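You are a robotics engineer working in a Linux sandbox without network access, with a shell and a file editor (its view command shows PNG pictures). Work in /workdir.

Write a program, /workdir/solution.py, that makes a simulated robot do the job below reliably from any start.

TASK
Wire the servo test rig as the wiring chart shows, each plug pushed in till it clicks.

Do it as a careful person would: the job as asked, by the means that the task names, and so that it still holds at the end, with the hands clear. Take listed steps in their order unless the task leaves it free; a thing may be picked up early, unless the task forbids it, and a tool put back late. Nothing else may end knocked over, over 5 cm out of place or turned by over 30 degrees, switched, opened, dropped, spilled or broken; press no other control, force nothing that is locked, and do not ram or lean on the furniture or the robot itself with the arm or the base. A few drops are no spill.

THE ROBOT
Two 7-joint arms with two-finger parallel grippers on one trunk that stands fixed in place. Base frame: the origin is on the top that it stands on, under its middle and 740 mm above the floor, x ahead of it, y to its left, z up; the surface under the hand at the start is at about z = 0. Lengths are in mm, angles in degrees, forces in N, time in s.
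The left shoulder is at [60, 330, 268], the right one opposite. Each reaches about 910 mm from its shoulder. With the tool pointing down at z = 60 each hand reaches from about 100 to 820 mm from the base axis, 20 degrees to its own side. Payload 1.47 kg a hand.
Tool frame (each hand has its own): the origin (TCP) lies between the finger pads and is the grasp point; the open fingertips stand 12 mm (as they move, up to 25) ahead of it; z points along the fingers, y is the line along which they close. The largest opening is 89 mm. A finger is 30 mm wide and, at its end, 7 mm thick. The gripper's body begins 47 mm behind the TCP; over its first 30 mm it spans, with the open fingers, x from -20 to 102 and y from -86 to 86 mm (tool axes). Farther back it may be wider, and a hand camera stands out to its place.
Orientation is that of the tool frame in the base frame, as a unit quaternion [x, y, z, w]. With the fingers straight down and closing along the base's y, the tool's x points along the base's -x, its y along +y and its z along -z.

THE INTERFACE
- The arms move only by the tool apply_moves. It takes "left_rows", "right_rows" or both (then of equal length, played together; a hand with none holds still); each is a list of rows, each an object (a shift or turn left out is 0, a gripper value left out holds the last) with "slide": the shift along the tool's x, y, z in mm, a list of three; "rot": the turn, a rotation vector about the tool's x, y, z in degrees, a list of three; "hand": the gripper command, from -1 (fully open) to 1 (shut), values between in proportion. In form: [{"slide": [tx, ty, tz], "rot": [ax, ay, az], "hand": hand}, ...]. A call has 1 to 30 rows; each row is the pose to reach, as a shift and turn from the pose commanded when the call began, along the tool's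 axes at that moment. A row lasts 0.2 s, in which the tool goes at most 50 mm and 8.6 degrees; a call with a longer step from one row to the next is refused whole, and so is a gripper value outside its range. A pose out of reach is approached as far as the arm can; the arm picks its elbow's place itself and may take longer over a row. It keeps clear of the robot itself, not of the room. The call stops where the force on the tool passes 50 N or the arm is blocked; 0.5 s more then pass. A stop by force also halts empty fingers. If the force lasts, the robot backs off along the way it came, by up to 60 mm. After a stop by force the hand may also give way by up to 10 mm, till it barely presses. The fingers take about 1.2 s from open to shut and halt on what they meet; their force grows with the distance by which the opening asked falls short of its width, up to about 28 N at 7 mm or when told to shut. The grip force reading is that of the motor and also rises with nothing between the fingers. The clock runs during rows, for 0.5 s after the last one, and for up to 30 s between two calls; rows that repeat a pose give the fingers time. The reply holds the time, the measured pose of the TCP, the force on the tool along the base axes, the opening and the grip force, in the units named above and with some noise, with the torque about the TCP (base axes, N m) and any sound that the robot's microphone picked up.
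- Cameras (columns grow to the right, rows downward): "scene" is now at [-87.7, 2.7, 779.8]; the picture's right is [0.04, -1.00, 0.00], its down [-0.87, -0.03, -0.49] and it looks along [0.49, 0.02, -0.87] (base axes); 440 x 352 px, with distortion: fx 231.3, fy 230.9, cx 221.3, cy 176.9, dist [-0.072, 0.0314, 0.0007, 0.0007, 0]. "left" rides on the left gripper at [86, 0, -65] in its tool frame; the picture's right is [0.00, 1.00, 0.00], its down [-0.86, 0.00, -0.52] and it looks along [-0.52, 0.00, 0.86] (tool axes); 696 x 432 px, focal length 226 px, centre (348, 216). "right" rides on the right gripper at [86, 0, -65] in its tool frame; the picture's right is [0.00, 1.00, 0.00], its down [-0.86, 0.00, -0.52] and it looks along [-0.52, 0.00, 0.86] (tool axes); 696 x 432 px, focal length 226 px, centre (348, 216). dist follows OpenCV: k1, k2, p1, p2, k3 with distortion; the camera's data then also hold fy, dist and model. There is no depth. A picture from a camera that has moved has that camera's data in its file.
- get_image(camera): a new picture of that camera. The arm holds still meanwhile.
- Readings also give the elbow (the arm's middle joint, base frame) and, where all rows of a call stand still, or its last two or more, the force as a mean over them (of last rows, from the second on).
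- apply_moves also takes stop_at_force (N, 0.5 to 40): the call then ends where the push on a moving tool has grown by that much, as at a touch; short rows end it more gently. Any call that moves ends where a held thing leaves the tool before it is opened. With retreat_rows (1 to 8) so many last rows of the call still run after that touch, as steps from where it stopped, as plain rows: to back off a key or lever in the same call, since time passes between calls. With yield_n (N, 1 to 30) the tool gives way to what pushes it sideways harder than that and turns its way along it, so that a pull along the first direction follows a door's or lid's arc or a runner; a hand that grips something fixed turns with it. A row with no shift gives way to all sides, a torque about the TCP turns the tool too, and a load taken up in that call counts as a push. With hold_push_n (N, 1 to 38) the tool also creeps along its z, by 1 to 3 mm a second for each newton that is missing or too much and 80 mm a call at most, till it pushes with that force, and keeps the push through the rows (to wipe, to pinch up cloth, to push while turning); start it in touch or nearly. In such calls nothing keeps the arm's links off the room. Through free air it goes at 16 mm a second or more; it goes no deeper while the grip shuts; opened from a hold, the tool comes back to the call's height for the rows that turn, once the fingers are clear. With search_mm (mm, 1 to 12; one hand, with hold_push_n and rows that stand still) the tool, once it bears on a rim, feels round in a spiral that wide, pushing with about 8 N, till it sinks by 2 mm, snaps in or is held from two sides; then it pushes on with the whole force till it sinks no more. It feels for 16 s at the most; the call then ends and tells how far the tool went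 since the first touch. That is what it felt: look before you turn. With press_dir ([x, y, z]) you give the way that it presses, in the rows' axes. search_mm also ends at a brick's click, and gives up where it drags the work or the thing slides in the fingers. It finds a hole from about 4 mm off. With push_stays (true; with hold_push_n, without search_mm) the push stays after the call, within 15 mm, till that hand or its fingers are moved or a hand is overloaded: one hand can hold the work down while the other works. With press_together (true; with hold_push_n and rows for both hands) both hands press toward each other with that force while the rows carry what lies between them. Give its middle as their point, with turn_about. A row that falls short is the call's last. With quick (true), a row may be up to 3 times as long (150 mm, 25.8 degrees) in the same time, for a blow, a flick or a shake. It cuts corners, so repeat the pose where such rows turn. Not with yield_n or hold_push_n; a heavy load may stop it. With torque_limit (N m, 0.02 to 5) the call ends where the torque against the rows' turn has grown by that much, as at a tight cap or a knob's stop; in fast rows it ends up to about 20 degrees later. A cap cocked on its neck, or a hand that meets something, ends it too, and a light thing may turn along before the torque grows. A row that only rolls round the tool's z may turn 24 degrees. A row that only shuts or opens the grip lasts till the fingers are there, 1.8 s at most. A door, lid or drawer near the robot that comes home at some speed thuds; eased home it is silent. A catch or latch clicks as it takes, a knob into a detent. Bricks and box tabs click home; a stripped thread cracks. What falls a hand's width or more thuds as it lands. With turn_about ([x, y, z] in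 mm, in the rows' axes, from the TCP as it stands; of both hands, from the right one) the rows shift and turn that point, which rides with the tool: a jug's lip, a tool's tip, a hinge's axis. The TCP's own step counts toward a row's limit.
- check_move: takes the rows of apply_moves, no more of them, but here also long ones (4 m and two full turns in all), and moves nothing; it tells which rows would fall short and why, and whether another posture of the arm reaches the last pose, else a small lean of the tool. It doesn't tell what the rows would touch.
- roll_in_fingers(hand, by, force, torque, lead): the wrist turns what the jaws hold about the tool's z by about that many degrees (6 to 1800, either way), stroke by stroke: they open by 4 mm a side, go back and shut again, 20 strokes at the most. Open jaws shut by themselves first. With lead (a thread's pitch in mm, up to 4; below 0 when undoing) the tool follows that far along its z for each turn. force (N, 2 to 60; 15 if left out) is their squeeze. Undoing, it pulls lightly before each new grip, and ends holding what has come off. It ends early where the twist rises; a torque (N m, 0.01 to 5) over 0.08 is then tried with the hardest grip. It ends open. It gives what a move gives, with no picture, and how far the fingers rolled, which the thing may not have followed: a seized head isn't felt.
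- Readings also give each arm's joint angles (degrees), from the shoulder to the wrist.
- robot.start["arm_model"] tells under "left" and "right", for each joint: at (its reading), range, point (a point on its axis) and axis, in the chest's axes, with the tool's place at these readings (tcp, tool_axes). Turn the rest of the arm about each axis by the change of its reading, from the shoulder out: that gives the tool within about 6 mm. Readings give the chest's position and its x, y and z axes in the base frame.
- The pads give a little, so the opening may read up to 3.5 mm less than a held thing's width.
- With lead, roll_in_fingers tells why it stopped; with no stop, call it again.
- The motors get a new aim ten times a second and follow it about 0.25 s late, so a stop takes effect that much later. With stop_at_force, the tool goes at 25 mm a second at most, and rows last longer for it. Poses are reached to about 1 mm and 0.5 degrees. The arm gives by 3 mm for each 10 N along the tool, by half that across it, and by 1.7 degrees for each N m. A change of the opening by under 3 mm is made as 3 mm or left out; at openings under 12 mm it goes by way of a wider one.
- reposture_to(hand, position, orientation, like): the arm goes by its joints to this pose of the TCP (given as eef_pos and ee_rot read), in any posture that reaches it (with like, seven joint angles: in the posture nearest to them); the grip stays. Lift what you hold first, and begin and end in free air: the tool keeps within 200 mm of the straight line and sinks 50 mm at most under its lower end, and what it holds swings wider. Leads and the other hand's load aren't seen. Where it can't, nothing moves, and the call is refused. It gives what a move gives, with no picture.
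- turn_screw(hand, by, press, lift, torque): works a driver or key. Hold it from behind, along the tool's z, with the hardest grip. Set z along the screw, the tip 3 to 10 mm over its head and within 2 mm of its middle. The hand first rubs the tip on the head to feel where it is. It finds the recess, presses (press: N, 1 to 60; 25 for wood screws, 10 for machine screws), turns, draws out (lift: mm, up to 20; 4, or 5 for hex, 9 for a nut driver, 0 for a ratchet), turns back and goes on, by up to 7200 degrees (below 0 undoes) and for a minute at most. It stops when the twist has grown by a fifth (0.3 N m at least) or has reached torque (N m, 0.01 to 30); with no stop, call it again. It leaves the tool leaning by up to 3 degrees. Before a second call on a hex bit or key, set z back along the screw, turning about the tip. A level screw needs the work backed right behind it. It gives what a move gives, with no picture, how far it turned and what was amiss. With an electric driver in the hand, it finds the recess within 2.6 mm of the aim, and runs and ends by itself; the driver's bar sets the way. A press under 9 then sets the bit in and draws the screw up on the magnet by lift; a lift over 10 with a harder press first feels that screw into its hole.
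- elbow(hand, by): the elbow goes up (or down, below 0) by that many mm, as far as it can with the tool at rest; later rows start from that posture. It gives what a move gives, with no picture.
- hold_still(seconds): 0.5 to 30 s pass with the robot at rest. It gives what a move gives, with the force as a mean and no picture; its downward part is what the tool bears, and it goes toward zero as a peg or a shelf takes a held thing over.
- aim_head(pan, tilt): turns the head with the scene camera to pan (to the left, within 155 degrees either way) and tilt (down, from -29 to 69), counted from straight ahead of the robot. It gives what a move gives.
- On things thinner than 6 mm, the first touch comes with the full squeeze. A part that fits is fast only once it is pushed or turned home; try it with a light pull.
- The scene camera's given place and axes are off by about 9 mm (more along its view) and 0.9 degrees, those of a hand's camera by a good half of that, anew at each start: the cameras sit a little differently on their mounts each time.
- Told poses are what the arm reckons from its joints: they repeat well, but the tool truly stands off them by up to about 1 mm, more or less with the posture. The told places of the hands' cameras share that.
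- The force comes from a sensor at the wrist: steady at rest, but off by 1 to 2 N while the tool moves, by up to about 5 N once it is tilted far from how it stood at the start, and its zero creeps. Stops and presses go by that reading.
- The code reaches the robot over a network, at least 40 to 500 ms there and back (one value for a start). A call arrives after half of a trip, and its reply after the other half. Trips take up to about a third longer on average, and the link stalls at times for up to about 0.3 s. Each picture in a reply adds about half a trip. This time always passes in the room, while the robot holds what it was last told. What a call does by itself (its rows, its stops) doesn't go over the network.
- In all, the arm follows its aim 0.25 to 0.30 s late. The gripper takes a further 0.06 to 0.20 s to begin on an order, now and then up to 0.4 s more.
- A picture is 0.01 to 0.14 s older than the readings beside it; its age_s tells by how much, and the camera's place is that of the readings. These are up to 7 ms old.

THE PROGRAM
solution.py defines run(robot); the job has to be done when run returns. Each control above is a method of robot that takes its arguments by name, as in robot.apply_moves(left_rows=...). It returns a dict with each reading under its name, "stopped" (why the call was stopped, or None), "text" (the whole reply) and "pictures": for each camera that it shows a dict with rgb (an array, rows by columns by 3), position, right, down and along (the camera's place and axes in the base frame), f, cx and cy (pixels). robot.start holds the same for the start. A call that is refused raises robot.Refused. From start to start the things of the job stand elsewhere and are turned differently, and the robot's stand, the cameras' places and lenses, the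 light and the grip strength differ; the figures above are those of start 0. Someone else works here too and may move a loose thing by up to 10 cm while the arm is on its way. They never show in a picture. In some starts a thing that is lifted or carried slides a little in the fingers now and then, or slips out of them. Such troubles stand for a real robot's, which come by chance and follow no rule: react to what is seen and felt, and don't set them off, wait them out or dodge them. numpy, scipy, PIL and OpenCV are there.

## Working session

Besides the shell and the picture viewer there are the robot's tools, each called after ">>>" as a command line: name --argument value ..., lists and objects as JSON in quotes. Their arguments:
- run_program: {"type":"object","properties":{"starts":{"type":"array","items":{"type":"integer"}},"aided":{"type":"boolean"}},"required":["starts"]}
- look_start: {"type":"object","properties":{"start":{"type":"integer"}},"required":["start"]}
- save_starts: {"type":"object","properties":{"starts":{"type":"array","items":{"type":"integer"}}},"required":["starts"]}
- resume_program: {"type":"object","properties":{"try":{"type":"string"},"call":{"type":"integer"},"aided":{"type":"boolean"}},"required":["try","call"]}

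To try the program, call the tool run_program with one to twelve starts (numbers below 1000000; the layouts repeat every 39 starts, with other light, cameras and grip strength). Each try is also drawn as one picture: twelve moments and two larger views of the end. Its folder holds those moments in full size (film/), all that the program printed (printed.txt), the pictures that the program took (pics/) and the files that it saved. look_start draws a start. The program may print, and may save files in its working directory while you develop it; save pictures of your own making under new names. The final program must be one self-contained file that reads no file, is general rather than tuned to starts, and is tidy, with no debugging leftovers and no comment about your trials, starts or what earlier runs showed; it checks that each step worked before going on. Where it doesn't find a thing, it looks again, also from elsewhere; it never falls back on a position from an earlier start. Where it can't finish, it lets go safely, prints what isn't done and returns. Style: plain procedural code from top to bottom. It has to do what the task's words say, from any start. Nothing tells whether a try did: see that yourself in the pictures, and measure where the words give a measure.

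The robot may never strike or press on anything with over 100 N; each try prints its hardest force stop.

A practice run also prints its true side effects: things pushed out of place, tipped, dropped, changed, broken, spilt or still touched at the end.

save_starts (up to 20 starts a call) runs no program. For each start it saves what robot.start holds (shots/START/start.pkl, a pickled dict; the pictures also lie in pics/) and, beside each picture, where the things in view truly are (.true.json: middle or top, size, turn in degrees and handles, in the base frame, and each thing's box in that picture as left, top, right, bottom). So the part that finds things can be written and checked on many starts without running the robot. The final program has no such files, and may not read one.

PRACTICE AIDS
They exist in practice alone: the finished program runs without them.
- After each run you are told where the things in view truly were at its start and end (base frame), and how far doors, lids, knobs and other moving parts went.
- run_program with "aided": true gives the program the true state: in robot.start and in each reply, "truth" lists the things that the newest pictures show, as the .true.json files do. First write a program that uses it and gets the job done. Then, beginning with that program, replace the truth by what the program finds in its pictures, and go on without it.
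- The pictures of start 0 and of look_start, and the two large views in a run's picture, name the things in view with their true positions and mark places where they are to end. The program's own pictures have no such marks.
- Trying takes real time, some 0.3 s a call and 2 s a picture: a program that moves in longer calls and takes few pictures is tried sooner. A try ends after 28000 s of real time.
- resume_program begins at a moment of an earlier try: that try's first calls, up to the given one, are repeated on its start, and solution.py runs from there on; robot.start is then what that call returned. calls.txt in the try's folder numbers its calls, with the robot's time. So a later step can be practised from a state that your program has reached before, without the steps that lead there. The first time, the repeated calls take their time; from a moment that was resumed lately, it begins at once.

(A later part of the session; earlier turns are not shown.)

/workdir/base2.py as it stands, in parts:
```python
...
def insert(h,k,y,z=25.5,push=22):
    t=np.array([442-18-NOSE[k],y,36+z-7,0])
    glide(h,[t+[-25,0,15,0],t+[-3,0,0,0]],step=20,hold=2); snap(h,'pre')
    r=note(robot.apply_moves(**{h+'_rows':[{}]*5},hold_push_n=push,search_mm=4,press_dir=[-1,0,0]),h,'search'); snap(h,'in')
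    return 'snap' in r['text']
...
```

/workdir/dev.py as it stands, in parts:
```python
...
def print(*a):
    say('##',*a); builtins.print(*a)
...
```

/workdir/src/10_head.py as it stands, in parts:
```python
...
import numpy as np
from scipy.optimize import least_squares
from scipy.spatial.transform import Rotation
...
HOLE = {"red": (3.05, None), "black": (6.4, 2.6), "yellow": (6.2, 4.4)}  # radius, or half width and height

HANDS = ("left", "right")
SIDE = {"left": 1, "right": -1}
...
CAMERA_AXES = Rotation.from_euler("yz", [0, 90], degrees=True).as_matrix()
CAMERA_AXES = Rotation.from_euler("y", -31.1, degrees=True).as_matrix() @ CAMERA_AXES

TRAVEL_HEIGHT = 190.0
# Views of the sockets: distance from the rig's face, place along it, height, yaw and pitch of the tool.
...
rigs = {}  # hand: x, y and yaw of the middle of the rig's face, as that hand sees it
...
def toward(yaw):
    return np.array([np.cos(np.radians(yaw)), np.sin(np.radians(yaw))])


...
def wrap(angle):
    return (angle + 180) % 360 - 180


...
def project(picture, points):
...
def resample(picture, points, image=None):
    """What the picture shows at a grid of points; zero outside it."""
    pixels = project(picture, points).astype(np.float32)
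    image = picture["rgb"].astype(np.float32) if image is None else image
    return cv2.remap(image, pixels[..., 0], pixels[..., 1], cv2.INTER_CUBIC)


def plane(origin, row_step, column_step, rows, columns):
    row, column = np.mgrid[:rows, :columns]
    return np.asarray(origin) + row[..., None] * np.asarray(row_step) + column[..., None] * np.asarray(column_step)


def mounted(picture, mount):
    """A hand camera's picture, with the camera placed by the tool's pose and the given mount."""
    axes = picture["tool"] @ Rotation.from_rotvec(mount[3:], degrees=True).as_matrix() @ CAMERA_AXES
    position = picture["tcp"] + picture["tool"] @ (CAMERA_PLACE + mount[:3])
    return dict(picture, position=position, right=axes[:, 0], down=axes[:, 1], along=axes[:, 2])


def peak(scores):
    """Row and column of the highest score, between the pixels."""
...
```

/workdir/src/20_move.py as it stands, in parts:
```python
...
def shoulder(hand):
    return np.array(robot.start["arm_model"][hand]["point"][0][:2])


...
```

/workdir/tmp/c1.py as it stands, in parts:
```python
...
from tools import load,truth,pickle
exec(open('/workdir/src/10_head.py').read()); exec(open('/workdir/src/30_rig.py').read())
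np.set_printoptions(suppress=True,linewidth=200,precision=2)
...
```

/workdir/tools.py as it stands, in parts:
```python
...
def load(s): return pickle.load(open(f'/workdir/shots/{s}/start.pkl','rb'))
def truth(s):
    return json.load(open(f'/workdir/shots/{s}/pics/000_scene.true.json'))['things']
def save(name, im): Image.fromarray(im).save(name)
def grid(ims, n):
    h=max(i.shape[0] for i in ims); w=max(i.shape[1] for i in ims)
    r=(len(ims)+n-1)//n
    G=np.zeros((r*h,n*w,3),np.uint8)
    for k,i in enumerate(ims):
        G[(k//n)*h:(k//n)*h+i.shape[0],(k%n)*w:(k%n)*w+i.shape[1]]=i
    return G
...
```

```bash
cd /workdir; grep -v PIC runs/010_start22/log.txt | cut -c1-220; grep -v -e PIC -e check runs/010_start15/log.txt | grep -e "\['" -e REF -e array| cut -c1-300;  tail -16 runs/010_start15/log.txt | grep -v check; grep array runs/010_start31/log.txt
```

```text
1 reposture<hop<park<travel r 317.1 -305.3 289.8 yaw -44 F 0.4 0.1 0.1 w 88.7 0.0 j 7 -1 -129 t 2.3 
2 reposture<hop<park<travel r 246.7 -551.9 300.6 yaw -109 F 0.1 0.2 -0.3 w 88.7 0.1 j -47 -2 -118 t 4.3 
3 reposture<hop<travel<calibrate l 376.4 226.2 302.3 yaw 173 F -0.1 0.3 -0.4 w 88.7 0.0 j 18 1 12 t 7.9 
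4 reposture<hop<travel<calibrate l 300.1 59.8 300.2 yaw 0 F -0.2 0.1 -0.4 w 88.7 0.1 j 49 -1 -131 t 11.6 
7 glide<calibrate l 346.9 202.0 169.7 yaw 0 F -0.3 0.0 -0.2 w 88.7 0.0 j 40 -16 -150 t 15.0 
10 glide<calibrate l 349.1 342.2 168.9 yaw 0 F -0.1 0.3 -0.3 w 88.7 0.1 j 28 -29 -167 t 17.9 
13 glide<calibrate l 394.6 341.8 111.0 yaw 0 F 1.1 -0.3 -0.9 w 88.7 0.1 j 6 -26 -144 t 21.1 
16 glide<calibrate l 388.7 321.8 110.4 yaw 24 F 0.6 -0.7 -0.6 w 88.7 0.1 j 14 -14 -121 t 24.1 
19 glide<calibrate l 389.5 341.0 64.6 yaw 0 F 0.0 -0.1 -0.4 w 88.7 0.0 j 36 -40 -173 t 27.2 
22 glide<calibrate l 386.8 191.1 65.2 yaw 0 F 0.0 0.2 -0.2 w 88.7 0.0 j 48 -26 -155 t 30.4 
25 glide<calibrate l 387.8 231.2 110.3 yaw -25 F 1.1 0.5 -0.5 w 88.7 0.1 j 43 -36 -171 t 33.5 
28 glide<calibrate l 392.1 181.8 109.4 yaw 0 F 0.9 -0.2 -0.7 w 88.7 0.0 j 14 6 -102 t 36.5 
31 glide<calibrate l 346.5 141.1 121.1 yaw 0 F 0.0 0.5 -0.3 w 88.7 0.1 j 47 -14 -143 t 39.4 
34 glide<calibrate l 331.6 182.6 189.3 yaw 0 F 0.0 0.4 0.0 w 88.7 0.0 j 46 -16 -144 t 42.2 
35 reposture<hop<park<travel l 289.0 367.7 244.5 yaw 57 F 0.2 0.2 -0.2 w 88.7 0.0 j -7 -2 -130 t 45.1 
36 reposture<hop<park<travel l 245.6 552.4 299.9 yaw 110 F 0.1 0.5 -0.1 w 88.7 0.1 j -47 -2 -118 t 46.9 
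37 reposture<hop<travel<calibrate r 273.7 -305.4 300.4 yaw -48 F 0.5 0.2 -0.3 w 88.7 0.0 j 8 -1 -124 t 49.6 
38 reposture<hop<travel<calibrate r 299.9 -59.4 300.1 yaw 0 F 0.4 -0.1 -0.4 w 88.7 0.0 j 48 0 -132 t 51.4 
41 glide<calibrate r 341.5 18.4 169.6 yaw 1 F 0.1 0.1 0.0 w 88.7 0.0 j 49 2 -130 t 54.9 
44 glide<calibrate r 342.2 -122.1 170.7 yaw 0 F 0.6 0.1 -0.2 w 88.7 0.0 j 42 -5 -142 t 58.1 
47 glide<calibrate r 387.8 -121.9 110.0 yaw 0 F 0.2 0.0 -0.1 w 88.7 0.1 j 15 18 -93 t 61.0 
50 glide<calibrate r 382.6 -100.4 109.4 yaw -23 F 0.3 0.3 0.0 w 88.7 0.0 j 23 19 -90 t 64.0 
53 glide<calibrate r 383.3 -121.5 65.5 yaw 0 F 0.1 0.0 -0.3 w 88.7 0.1 j 24 9 -148 t 67.1 
56 glide<calibrate r 381.0 28.3 64.8 yaw 0 F 0.6 0.4 0.1 w 88.7 0.0 j 34 15 -128 t 70.3 
59 glide<calibrate r 381.3 -11.4 109.5 yaw 25 F 0.1 0.0 -0.5 w 88.7 0.0 j 32 13 -140 t 73.5 
62 glide<calibrate r 386.2 39.0 110.9 yaw 0 F 0.6 0.5 -0.2 w 88.7 0.1 j 39 15 -79 t 76.4 
65 glide<calibrate r 340.4 78.2 119.0 yaw 1 F 0.2 0.1 -0.1 w 88.7 0.0 j 32 25 -120 t 79.6 
68 glide<calibrate r 325.5 37.6 189.9 yaw 0 F 0.6 0.3 -0.5 w 88.7 0.1 j 28 26 -127 t 82.3 
{'left': array([-6.2276807 , -8.29034335,  9.64919304,  0.56978923, -0.23166974,
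        0.2025503 ]), 'right': array([-3.57171417,  8.08760639,  3.97510021, -0.50534563, -0.18888117,
        0.94605059])} {'left': array([ 4.43638923e+02,  1.00458679e+02, -4.92654256e-02]), 'right': array([ 4.42671405e+02,  9.97879992e+01, -1.47759391e-02])}
69 reposture<hop<travel r 290.5 -191.7 189.8 yaw -8 F 0.4 -0.3 -0.4 w 88.7 0.0 j 37 -6 -138 t 85.1 
70 reposture<hop<travel r 254.9 -420.3 189.7 yaw -50 F 0.3 0.1 -0.1 w 88.7 0.0 j -9 -14 -143 t 86.9 
71 glide<hop<travel r 255.8 -420.3 190.7 yaw -34 F 0.4 0.3 -0.2 w 88.7 0.0 j -5 -18 -155 t 88.4 
74 reposture<hop<travel r 252.8 -190.3 190.0 yaw 0 F 0.5 0.3 -0.7 w 88.7 0.2 j 44 -8 -138 t 91.5 
77 reposture<hop<travel r 252.3 0.2 189.8 yaw 0 F 0.1 0.4 -0.1 w 88.7 0.1 j 65 -5 -119 t 94.3 
80 reposture<hop<park<travel r 250.4 -184.7 226.4 yaw -23 F 0.4 0.1 -0.1 w 88.7 0.1 j 38 -1 -119 t 97.3 
81 reposture<hop<park<travel r 248.7 -368.6 263.4 yaw -71 F 0.3 0.5 -0.6 w 88.7 0.0 j -9 -2 -118 t 99.1 
82 reposture<hop<park<travel r 246.2 -551.9 300.2 yaw -109 F 0.5 0.4 0.0 w 88.7 0.1 j -47 -2 -119 t 101.5 
83 reposture<hop<travel l 249.7 371.5 244.7 yaw 60 F 0.2 0.3 0.3 w 88.7 0.1 j -10 -2 -130 t 103.1 
84 reposture<hop<travel l 253.7 190.5 189.6 yaw 0 F 0.1 0.5 0.3 w 88.7 0.1 j 44 -8 -139 t 105.0 
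87 reposture<hop<travel l 268.5 380.7 190.5 yaw 38 F 0.0 0.1 0.2 w 88.7 0.0 j 2 -14 -143 t 108.0 
88 glide<hop<travel l 269.8 380.8 189.7 yaw 23 F 0.2 0.3 -0.1 w 88.7 0.0 j 7 -18 -155 t 109.7 
91 reposture<hop<travel l 353.4 301.1 189.7 yaw 19 F 0.1 0.6 0.3 w 88.7 0.0 j 19 -13 -148 t 113.1 
92 glide<hop<travel l 354.2 299.8 110.4 yaw 0 F -0.1 0.5 0.0 w 88.7 0.0 j 24 -20 -165 t 116.0 
95 glide<hop<travel l 353.7 300.3 189.9 yaw 0 F 0.1 0.3 0.4 w 88.7 0.0 j 24 -17 -165 t 118.7 
96 reposture<hop<travel l 353.3 200.1 189.8 yaw 1 F 0.0 0.6 -0.1 w 88.7 0.0 j 42 -16 -147 t 120.0 
97 glide<hop<travel l 354.6 200.7 110.2 yaw 0 F -0.1 0.5 0.1 w 88.7 0.1 j 42 -19 -149 t 121.6 
100 glide<hop<park l 354.1 200.7 190.3 yaw 0 F 0.1 0.5 -0.3 w 88.7 0.0 j 42 -17 -148 t 124.4 
101 reposture<hop<park l 300.6 376.7 245.5 yaw 56 F -0.2 0.5 0.5 w 88.7 0.1 j -9 -2 -133 t 126.2 
102 reposture<hop<park l 246.6 552.3 300.6 yaw 110 F 0.0 0.0 0.2 w 88.7 0.2 j -47 -2 -118 t 127.8 
104 reposture<hop<travel r 247.8 -316.8 263.7 yaw -90 F 0.7 0.0 -0.3 w 88.7 0.0 j 5 0 -85 t 129.9 
105 reposture<hop<travel r 248.9 -83.1 226.4 yaw -73 F 0.4 0.3 0.1 w 88.7 0.0 j 52 1 -54 t 131.7 
106 reposture<hop<travel r 250.4 151.0 189.1 yaw -90 F 0.4 0.3 -0.3 w 88.7 0.1 j 63 6 -20 t 133.4 
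107 can_follow check right hand would fall short: row 1, 2 (row 1: the arm would meet the other arm; short by 58.0 mm and 0.0 degrees; no clear posture reaches the last pose from he
108 can_follow check right hand would fall short: row 4, 5, 6, 7 (row 4: the arm would meet the other arm; short by 15.0 mm and 22.0 degrees; no clear posture reaches the last pose 
180 255 [False, False]
109 can_follow check right hand would fall short: row 1, 2 (row 1: the arm would meet the other arm; short by 43.0 mm and 0.0 degrees; no clear posture reaches the last pose from he
110 can_follow check right hand would fall short: row 4, 5, 6, 7 (row 4: the arm would meet the other arm; short by 7.0 mm and 12.0 degrees; no clear posture reaches the last pose f
150 195 [False, False]
111 can_follow check right hand would fall short: row 1, 2 (row 1: the arm would meet the other arm; short by 58.0 mm and 0.0 degrees; no clear posture reaches the last pose from he
112 can_follow check right hand would fall short: row 5, 6, 7 (row 5: the arm would meet the other arm; short by 21.0 mm and 32.0 degrees; no clear posture reaches the last pose fro
130 165 [False, False]
113 can_follow check every row is in reach
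114 can_follow check every row is in reach
125 76 [True, True]
115 can_follow check every row is in reach
116 can_follow check every row is in reach
127 0 [True, True]
117 can_follow check right hand would fall short: row 4 (row 4: joint 2, 4 at its end (1 is at the shoulder); short by 42.0 mm and 0.0 degrees; another posture of the arm reaches th
118 can_follow check right hand would fall short: row 7 (row 7: joint 2, 4 at its end (1 is at the shoulder); short by 42.0 mm and 0.0 degrees; another posture of the arm reaches th
205 -265 [False, False]
119 can_follow check every row is in reach
120 can_follow check right hand would fall short: row 7 (row 7: the arm would meet the robot's body; short by 26.0 mm and 0.0 degrees; another posture of the arm reaches the last po
230 -250 [True, False]
121 can_follow check right hand would fall short: row 3 (row 3: the arm would meet the robot's body; short by 26.0 mm and 0.0 degrees; another posture of the arm reaches the last po
122 can_follow check right hand would fall short: row 7 (row 7: joint 4, 7 at its end (1 is at the shoulder); short by 52.0 mm and 0.0 degrees; another posture of the arm reaches th
157 -179 [False, False]
{'left': array([-4.27678313,  1.71360517,  6.73724986, -0.3211644 ,  0.19113462,
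        0.1533952 ]), 'right': array([ 4.25042488, -1.25459444, -4.62199499, -0.15559948, -0.01164667,
        0.3691834 ])} {'left': array([ 4.42861613e+02, -4.96956172e+01,  5.21680539e-02]), 'right': array([ 4.42560518e+02, -5.06868828e+01, -7.08019392e-02])}
130 165 [False, False]
125 76 [True, True]
127 0 [True, True]
205 -265 [False, False]
230 -250 [True, False]
157 -179 [False, True]
{'left': array([ 1.74689795,  1.59288283, -0.85261767, -0.20514132, -0.20187091,
       -0.15544155]), 'right': array([ 1.39067697, -4.01426958, -4.31757904, -0.12057971,  0.01946985,
        0.44925696])} {'left': array([4.42821280e+02, 4.50832546e-01, 1.52122862e-01]), 'right': array([ 4.42621934e+02, -7.04663877e-01, -1.72554063e-03])}
```

View /workdir/runs/010_start22/film.png

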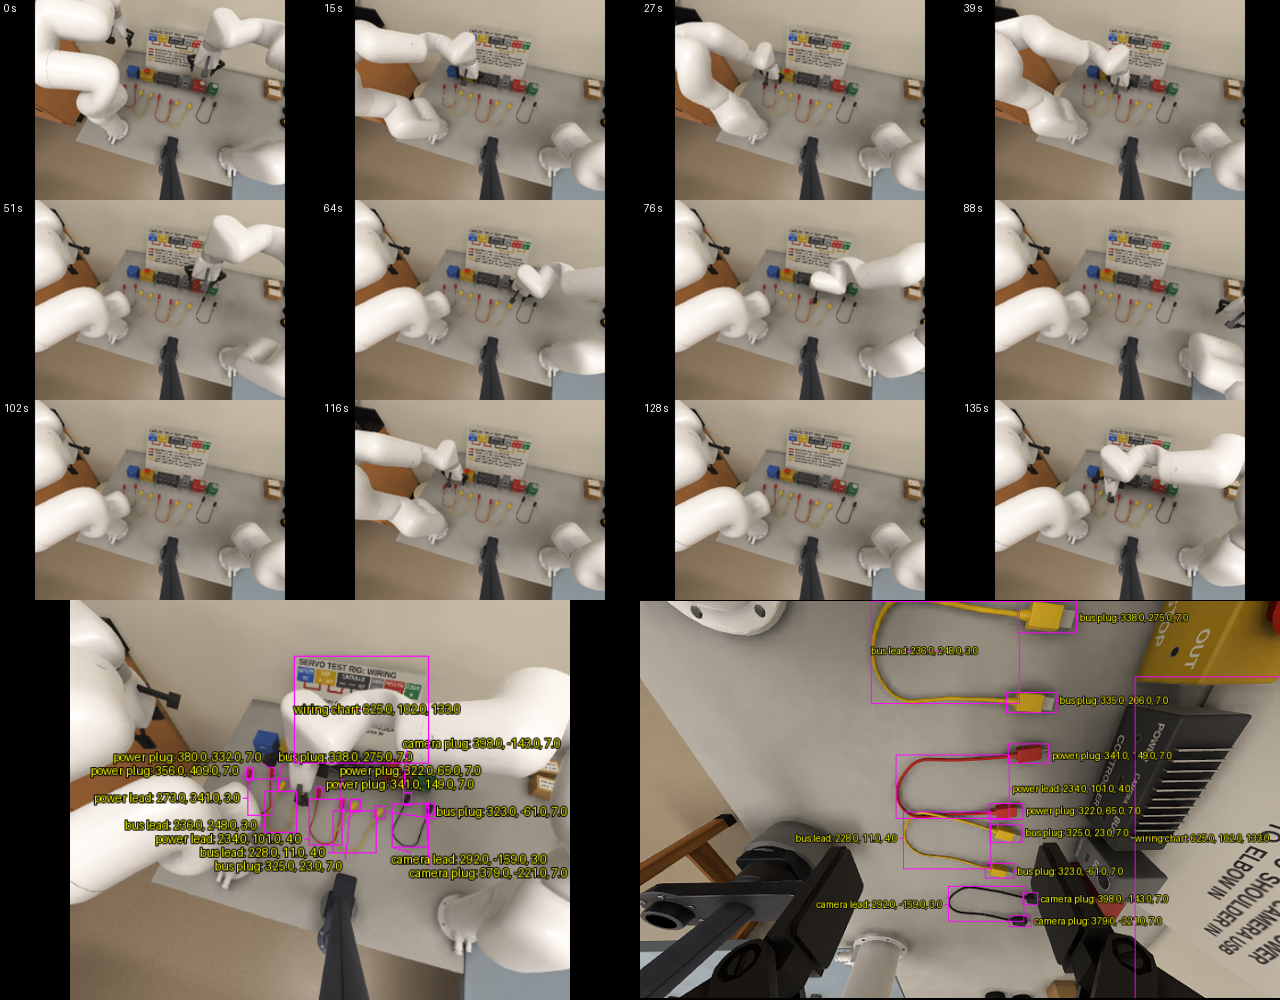

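```bash
cd /workdir; cat > src/40_map.py <<'E'
# ---------------------------------------------------------------- seeing the leads


def unhidden(picture):
    """Mask of the part of a hand's picture that its own gripper leaves free."""
    mask = np.zeros(picture["rgb"].shape[:2], np.uint8)
    mask[3:-3, 3:-3] = 1
    half = picture["opening"] / 2
    tip = 28 - half / 4
    for side in (-1, 1):
        finger = [(x, side * y, z) for x in (-19, 19)
                  for y, z in ((half - 4, tip), (half + 11, tip), (half - 4, tip - 40), (half + 20, tip - 20))]
        links = [(x, side * y, z) for x in (-22, 24)
                 for y, z in ((half - 4, tip - 26), (half + 28, tip - 26), (0, -40), (100, -40), (0, -60), (100, -60))]
        for corners in (finger, links):
            pixels = project(picture, picture["tcp"] + np.array(corners) @ picture["tool"].T)
            cv2.fillConvexPoly(mask, cv2.convexHull(np.clip(pixels, -3000, 3000).astype(np.int32)), 0)
    return mask.astype(np.float32)


def map_table(pictures):
    """Join hand pictures into a top view at 1 px a mm that tells how much of each pixel has each lead colour."""
    feet = np.array([picture["tcp"][:2] for picture in pictures])
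    corner = np.array([40.0, np.floor(feet[:, 1].min()) - 300])
    points = plane([*corner, MAP_LEVEL], [1, 0, 0], [0, 1, 0], 540, int(np.ptp(feet[:, 1])) + 600)
    rig = rigs["right"]
    back, left = -(points[..., :2] - rig[:2]) @ toward(rig[2]), (points[..., :2] - rig[:2]) @ toward(rig[2] + 90)
    area = (left < WORK_AREA[0]) & (left > WORK_AREA[1]) & ((back > 2) | (left < -RIG_HALF_LENGTH - 40))
    area &= (np.hypot(points[..., 0], points[..., 1]) > 85) & (points[..., 0] < rig[0] + 70)
    for hand in HANDS:
        area &= np.linalg.norm(points[..., :2] - shoulder(hand), axis=2) > 72
    image, eyes = np.ones(points.shape, np.float32), np.zeros(points.shape, np.float32)
    nearest = np.full(area.shape, np.inf)
    for picture in pictures:
        distance = np.linalg.norm(points - picture["position"], axis=2)
        seen = area & (resample(picture, points, unhidden(picture)) > 0.99) & (distance < 2 * picture["position"][2])
        if seen.sum() < 5000:
            continue
        view = resample(picture, points)
        view /= np.median(view[seen], axis=0)
        grey = view.mean(2)
        bare = (seen & (np.ptp(view, axis=2) < 0.15 * grey) & (grey > 0.6)).astype(np.float32)
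        light = (cv2.blur(grey * bare, (45, 45)) + 0.01) / (cv2.blur(bare, (45, 45)) + 0.01)
        better = seen & (distance < nearest)
        image[better], eyes[better], nearest[better] = (view / light[..., None])[better], picture["position"], distance[better]
    red, green, blue = image.transpose(2, 0, 1)
    brightest = np.maximum(image.max(2), 0.55)
    yellow = np.clip(((green - blue) / brightest - 0.04) / 0.52, 0, 1)
    shares = {"yellow": yellow, "red": np.clip(((red - green) / brightest - 0.04 - 0.2 * yellow) / 0.62, 0, 1)}
    shares["black"] = np.clip((0.76 - image.max(2)) / 0.4, 0, 1) * np.clip(1 - 3 * (yellow + shares["red"]), 0, 1)
    return {"corner": corner, "eyes": eyes, "seen": np.isfinite(nearest), "image": image, **shares}


def read_map(table, layer, points):
    """The values of a map's layer at table points; zero outside the map."""
    index = (np.asarray(points) - table["corner"]).astype(np.float32)
    flat = index.reshape(-1, 2)
    return map_coordinates(layer, flat.T, order=1, output=np.float32).reshape(index.shape[:-1])


E
sed -i 's/^from scipy.optimize/from scipy.ndimage import map_coordinates\nfrom scipy.optimize/; s/^TRAVEL_HEIGHT = 190.0/RIG_HALF_LENGTH = 315.0\nWORK_AREA = (430.0, -680.0)  # the clear part of the table, to the left of the rig'"'"'s middle\nMAP_LEVEL = 3.0\nTRAVEL_HEIGHT = 190.0/' src/10_head.py
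cat > off.py <<'E'
import sys,time,glob,pickle; sys.path.insert(0,'/workdir')
import tools
for f in sorted(glob.glob('/workdir/src/*.py')): exec(compile(open(f).read(),f,'exec'))
np.set_printoptions(suppress=True,linewidth=200,precision=1)
class _R: start=tools.load(0)
robot=_R
def getlog(run):
    L=pickle.load(open(f'/workdir/runs/{run}/log.pkl','rb'))
    for l in L:
        if l['pic']['rgb'].ndim<3: l['pic']['rgb']=cv2.imdecode(l['pic']['rgb'],1)
    rigs.update(L[-1]['rigs'])
    return L
def pic(l):
    p=l['pic']; h=l['cam']
    if h=='scene': return p
    u,_,v=np.linalg.svd(np.stack([p['right'],p['down'],p['along']],1))
    return mounted(dict(p,tool=u@v@CAMERA_AXES.T,tcp=np.array(l['state'][h+'_eef_pos']),opening=l['state'][h+'_gripper_width']),l['mount'])
def show(a): return np.ascontiguousarray(a[::-1,::-1])
def rgbmap(t): return np.clip(t['image']*150*np.where(t['seen'],1,0.5)[...,None],0,255).astype(np.uint8)
def shmap(t): return np.clip(np.stack([t['red']+t['yellow'],t['yellow']+0.5*t['black'],t['black']],2)*255,0,255).astype(np.uint8)
E
python3 - <<'E'
exec(open('/workdir/off.py').read())
ims=[]
for st in (22,15,31):
    L=getlog(f'010_start{st}'); P=[pic(l) for l in L if l['tag']=='look'][:5]
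    t0=time.time(); t=map_table(P); print(time.time()-t0)
    ims+=[show(rgbmap(t))[100:,120:-120],show(shmap(t))[100:,120:-120]]
tools.save('tmp/a.png',tools.grid(ims,2))
E
```

```text
1.0357460975646973
1.0066461563110352
0.9974157810211182
```

View /workdir/tmp/a.png

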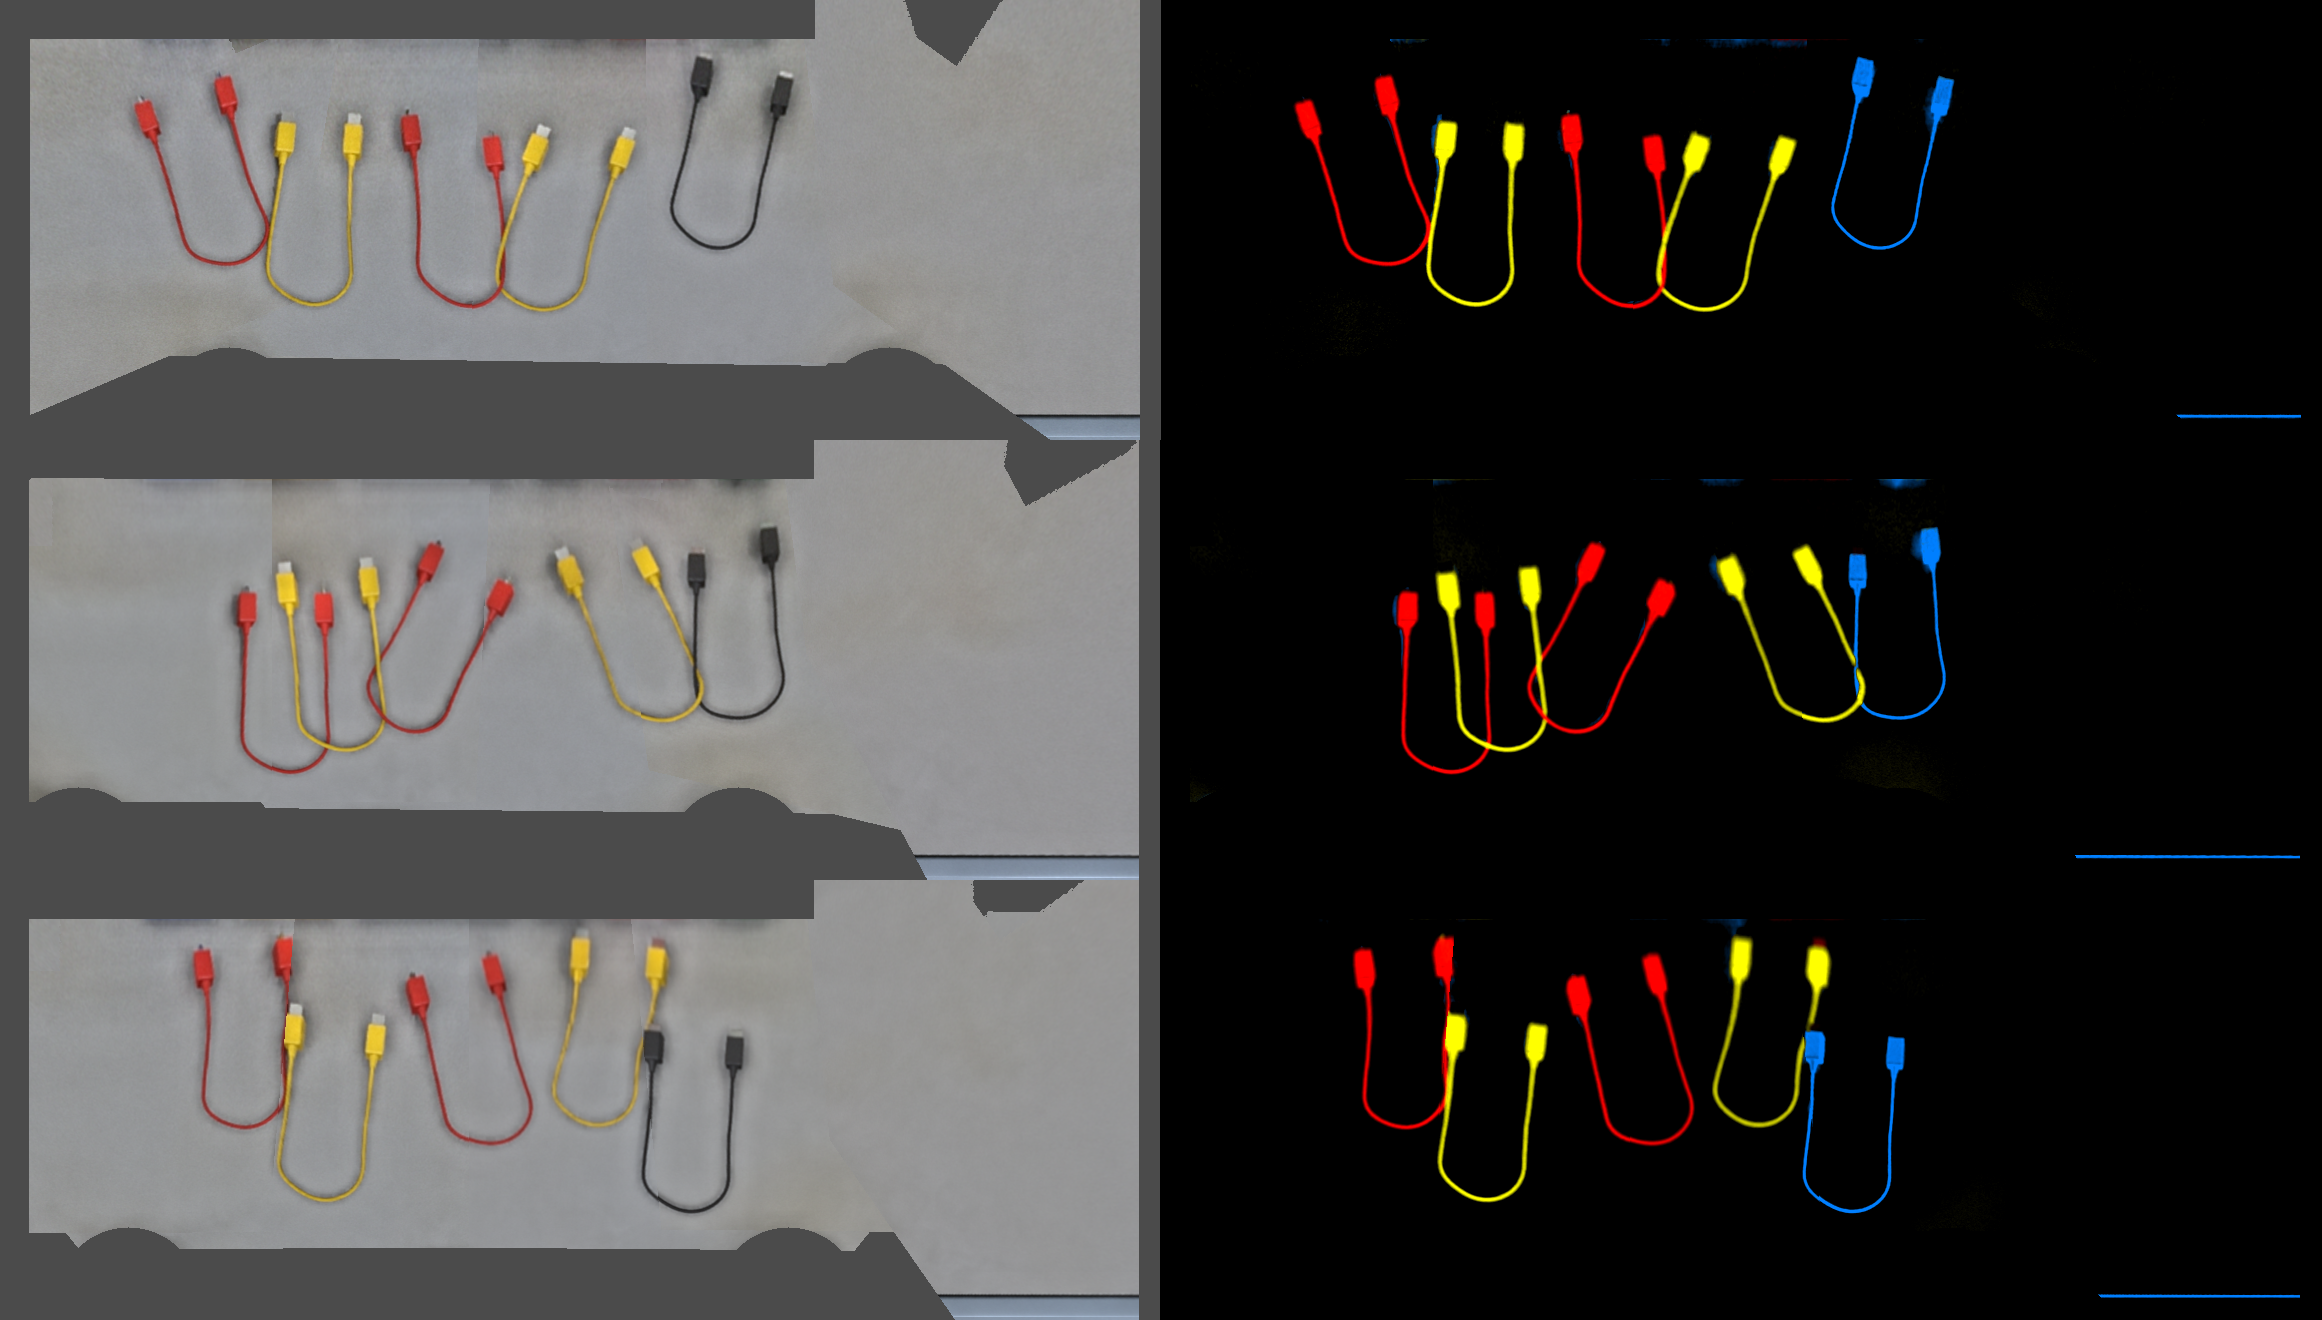

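```bash
cd /workdir; cat > src/45_leads.py <<'E'
def on_map(eye, points):
    """Where points above the table appear in a map, seen from the eye."""
    points = np.asarray(points, float)
    return eye[:2] + (points[..., :2] - eye[:2]) * (eye[2] - MAP_LEVEL) / (eye[2] - points[..., 2:])


def plug_pattern(eye, centre, heading):
    """A plug's outline as seen from the eye: positive weights inside it, negative ones round it."""
    axes = np.array([[*toward(heading), 0], [*toward(heading + 90), 0], [0, 0, 1]])
    body = [(a * PLUG_LENGTH / 2, b * PLUG_WIDTH / 2, z) for a in (-1, 1) for b in (-1, 1) for z in (1, PLUG_HEIGHT - 1)]
    boot = [(-PLUG_LENGTH / 2 - back, b * radius, PLUG_HEIGHT / 2) for back, radius in ((0, 4), (10, 2.4)) for b in (-1, 1)]
    cable = [(-PLUG_LENGTH / 2 - back, b * 1.9, PLUG_HEIGHT / 2) for back in (0, 20) for b in (-1, 1)]
    shape = np.zeros((316, 316), np.uint8)
    for corners in (body, boot, cable):
        outline = on_map(eye, np.r_[centre, 0] + np.array(corners) @ axes) - centre
        cv2.fillConvexPoly(shape, cv2.convexHull(np.round(outline[:, ::-1] * 4 + 157.5).astype(np.int32)), 255)
    inside = cv2.resize(shape, (79, 79), interpolation=cv2.INTER_AREA).astype(np.float32) / 255
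    around = cv2.dilate(inside, cv2.getStructuringElement(cv2.MORPH_ELLIPSE, (9, 9))) - inside
    return inside / inside.sum() - around / around.sum()


def find_plugs(table, colour):
    """The plugs of a colour that lie on the table: middle of the body, heading and quality of the fit."""
    solid = np.pad(table[colour] ** (3 if colour == "black" else 1.5), 50)
    cores = cv2.GaussianBlur(cv2.erode(solid, np.ones((5, 5))), (0, 0), 4)
    plugs = []
    while cores.max() > 0.5 and len(plugs) < 8:
        row, column = np.unravel_index(cores.argmax(), cores.shape)
        cv2.circle(cores, (int(column), int(row)), 13, 0, -1)
        patch = solid[row - 50:row + 51, column - 50:column + 51]
        eye, centre = table["eyes"][row - 50, column - 50], table["corner"] + [row - 50, column - 50]
        heading = 0
        for trials in (np.arange(0, 360, 8), np.arange(-6, 7)):
            fits = [cv2.matchTemplate(patch, plug_pattern(eye, centre, heading + turn), cv2.TM_CCORR) for turn in trials]
            best = int(np.argmax([fit.max() for fit in fits]))
            heading += trials[best]
        spot = peak(fits[best])
        if spot is not None and fits[best].max() > 0.5:
            plug = {"colour": colour, "place": centre + spot - 11, "heading": wrap(heading), "quality": fits[best].max()}
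            if all(np.linalg.norm(plug["place"] - other["place"]) > 12 for other in plugs):
                plug["cable end"] = on_map(eye, [*(plug["place"] - BOOT_END * toward(heading)), PLUG_HEIGHT / 2])
                plugs.append(plug)
    return plugs


def trace_cable(table, start, goals):
    """Follow the cable that leaves a plug. For each of the goal plugs: the best way there and its cost."""
    others = np.max([table[colour] for colour in HOLE if colour != start["colour"]], axis=0)
    own = np.clip(cv2.GaussianBlur(table[start["colour"]], (0, 0), 1.5) / 0.7, 0, 1)
    likeness = np.maximum(own, 0.55 * np.maximum(others, ~table["seen"]))
    turns = np.array([-24, -16, -10, -5, 0, 5, 10, 16, 24])
    ways, angles, costs = start["cable end"][None, None], np.array([start["heading"] + 180.0]), np.zeros(1)
    best = [(np.inf, None)] * len(goals)
    for length in np.arange(5, CABLE_LENGTH + 70, 5):
        parents = np.repeat(np.arange(len(angles)), len(turns))
        angles, costs = (angles[:, None] + turns).ravel(), (costs[:, None] + (turns / 32) ** 2).ravel()
        moves = 5 * toward(angles).T
        tips = ways[parents, -1] + moves
        costs += 2 - read_map(table, likeness, tips) - read_map(table, likeness, tips - moves / 2)
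        order = np.argsort(costs)
        cells = np.column_stack([tips[order] // 2, angles[order] // 10])
        keep = order[np.sort(np.unique(cells, axis=0, return_index=True)[1])[:500]]
        ways, angles, costs = np.concatenate([ways[parents[keep]], tips[keep, None]], 1), angles[keep], costs[keep]
        for k, goal in enumerate(goals):
            slack = 30 if goal.get("socket") else 12
            totals = (costs + (np.linalg.norm(ways[:, -1] - goal["cable end"], axis=1) / 5) ** 2
                      + (wrap(angles - goal["heading"]) / 30) ** 2 + ((length - CABLE_LENGTH) / slack) ** 2)
            if totals.min() < best[k][0]:
                best[k] = (totals.min(), ways[totals.argmin()])
    return best


def find_leads(table, colour, seated=()):
    """Pair up the plugs of a colour by their cables. Returns the leads and the plugs that are left over."""
    loose = find_plugs(table, colour)
    ends = loose + list(seated)
    links = {}
    for i, plug in enumerate(loose[:len(ends) - 1]):
        for j, (cost, way) in enumerate(trace_cable(table, plug, ends[i + 1:]), i + 1):
            if cost < WORST_TRACE:
                links[i, j] = (cost, way)
    choices = [[]] + [[a] for a in links] + [[a, b] for a in links for b in links if a < b and len(set(a + b)) == 4]
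    chosen = min(choices, key=lambda pairs: sum(links[pair][0] - WORST_TRACE for pair in pairs))
    leads = [{"colour": colour, "plugs": [ends[i], ends[j]], "cable": links[i, j][1], "cost": links[i, j][0]} for i, j in chosen]
    return leads, [plug for i, plug in enumerate(loose) if not any(i in pair for pair in chosen)]


E
python3 - <<'E'
s=open('/workdir/src/10_head.py').read()
s=s.replace('''HANDS = ("left"''','''# The leads.
PLUG_LENGTH, PLUG_WIDTH, PLUG_HEIGHT = 27.0, 16.5, 14.0
BOOT_END = 24.0  # from the middle of a plug's body back to where the bare cable begins
NOSE = {"red": 10.5, "black": 9.5, "yellow": 14.0}
CABLE_LENGTH = 300.0
WORST_TRACE = 45.0

HANDS = ("left"''')
open('/workdir/src/10_head.py','w').write(s)
s=open('/workdir/src/40_map.py').read()
s=s.replace('(np.hypot(points[..., 0], points[..., 1]) > 85)','(points[..., 0] > 85)')
open('/workdir/src/40_map.py','w').write(s)
E
cat >> off.py <<'E'
def draw(t,leads=(),singles=(),extra=()):
    im=rgbmap(t); c=t['corner']
    P=lambda p:tuple(np.round((np.asarray(p)[:2]-c)[::-1]).astype(int).tolist())
    for l in leads:
        cv2.polylines(im,[np.array([P(p) for p in l['cable']])],False,(0,255,255),1)
    for p,col in [(p,(0,255,0)) for l in leads for p in l['plugs']]+[(p,(255,0,255)) for p in singles]:
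        if 'place' in p: cv2.line(im,P(p['place']),P(p['place']+25*toward(p['heading'])),col,1); cv2.circle(im,P(p['place']),2,col,-1)
    for p in extra: cv2.circle(im,P(p),5,(0,0,255),1)
    return show(im)
KN={'red':'p','yellow':'b','black':'c'}
def err(p,T):
    t=min([t for t in T if 'plug' in t['name'] and t['name'][0]==KN[p['colour']]],key=lambda t:np.linalg.norm(np.array(t['centre'][:2])-p['place']))
    h=t['yaw']+90; d=p['place']-t['centre'][:2]
    return np.array([d@toward(h),d@toward(h+90),wrap(p['heading']-h)])
E
python3 - <<'E'
exec(open('/workdir/off.py').read())
ims=[]
for st in (22,15,31):
    L=getlog(f'010_start{st}'); P=[pic(l) for l in L if l['tag']=='look']
    for t in (map_table(P[:5]),map_table(P[5:6]),map_table(P[6:7])):
      t0=time.time(); A=[];B=[]
      for c in HOLE:
        a,b=find_leads(t,c); A+=a;B+=b
      print(st,'%.1fs'%(time.time()-t0),[(l['colour'],round(l['cost']),len(l['cable'])*5-5) for l in A],len(B))
      print('   ',*['%s%s%.2f'%(p['colour'][0],err(p,tools.truth(st)),p['quality']) for p in [p for l in A for p in l['plugs']]+B])
      ims.append(draw(t,A,B)[100:]); 
tools.save('tmp/a.png',np.vstack([np.hstack([ims[i][:,130:1100],ims[i+1],ims[i+2]])[:, :2170] for i in (0,3,6)]))
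E
```

```text
22 2.7s [('red', 11, 320), ('red', 7, 325), ('black', 14, 320), ('yellow', 13, 325), ('yellow', 8, 325)] 0
    r[ 1.6 -0.  -1. ]0.79 r[ 0.6 -0.1  1. ]0.80 r[1.  1.7 0. ]0.80 r[ 1.1  1.  -1. ]0.80 b[-0.3  0.  -1. ]0.70 b[-0.7 -0.2  0. ]0.69 y[-1.3  0.7  0. ]0.77 y[-2.1  0.5  0. ]0.78 y[-1.4  1.  -1. ]0.79 y[-1.   0.1  0. ]0.77
22 1.9s [] 6
    r[ 1.1 -0.1  0. ]0.82 r[ 1.3 -0.4 -3. ]0.80 r[1.1 0.5 1. ]0.84 r[1.1 0.6 0. ]0.85 y[-1.1 -0.9 -1. ]0.82 y[-1.1  0.2  0. ]0.83
22 2.1s [] 7
    r[1.1 0.5 0. ]0.83 r[ 1.3 -1.3 -1. ]0.82 r[0.9 0.8 1. ]0.84 r[ 1.2 -1.  -1. ]0.82 y[ 0.  -0.2  2. ]0.84 y[-1.2 -0.   1. ]0.84 y[-1.1 -1.   0. ]0.85
15 2.7s [('red', 11, 320), ('red', 9, 320), ('black', 20, 320), ('yellow', 9, 320), ('yellow', 19, 320)] 0
    r[ 0.9 -0.6  0. ]0.78 r[0.3 0.2 0. ]0.78 r[-0.1  0.2 -2. ]0.78 r[0.3 0.6 1. ]0.79 b[-1.5  0.1  0. ]0.74 b[-1.6  0.4  2. ]0.64 y[-1.8  0.3  0. ]0.77 y[-1.5 -0.   1. ]0.76 y[-2.  -1.2 -1. ]0.74 y[-2.3 -0.   1. ]0.77
15 1.7s [] 6
    r[ 0.1  0.2 -1. ]0.83 r[-0.1  0.8  0. ]0.82 r[0.1 0.8 0. ]0.85 r[ -1.5   5.9 158. ]0.51 y[-1.8 -0.6  0. ]0.81 y[-1.9  0.5 -1. ]0.82
15 2.1s [] 7
    r[-0.2  0.1 -1. ]0.82 r[-0.2  1.3 -1. ]0.83 r[0.  0.9 2. ]0.84 r[ 0.1  0.1 -1. ]0.84 y[-1.   0.2 -1. ]0.77 y[-2.   0.4  0. ]0.83 y[-1.5  0.   0. ]0.84
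31 2.7s [('red', 15, 325), ('red', 19, 325), ('black', 10, 320), ('yellow', 31, 325), ('yellow', 10, 320)] 0
    r[ 0.9  0.5 -1. ]0.78 r[-0.  -1.1  0. ]0.76 r[ 0.2  1.8 -1. ]0.73 r[-0.1  0.8  1. ]0.78 b[-1.3 -1.   0. ]0.63 b[-0.8 -0.2  1. ]0.65 y[-1.  -0.4  2. ]0.74 y[-1.5 -1.3 -1. ]0.70 y[-2.7 -0.1 -2. ]0.75 y[-2.   0.9 -1. ]0.75
31 1.8s [('red', 7, 325)] 4
    r[0.3 0.8 0. ]0.82 r[-0.   0.1  0. ]0.83 r[ 0.2 -0.2 -1. ]0.77 r[ 0.6 -0.  -1. ]0.80 y[-1.9  0.8  1. ]0.83 y[-1.9  0.   0. ]0.82
31 2.1s [('red', 14, 320)] 5
    r[-0.9  0.3  1. ]0.83 r[-1.   0.3 -1. ]0.71 r[-0.3 -0.2  0. ]0.81 r[ 0.2 -0.1 -1. ]0.83 y[-1.3 -0.5  0. ]0.79 y[-2.7 -0.2  0. ]0.82 y[-2.3  0.4  1. ]0.83
```

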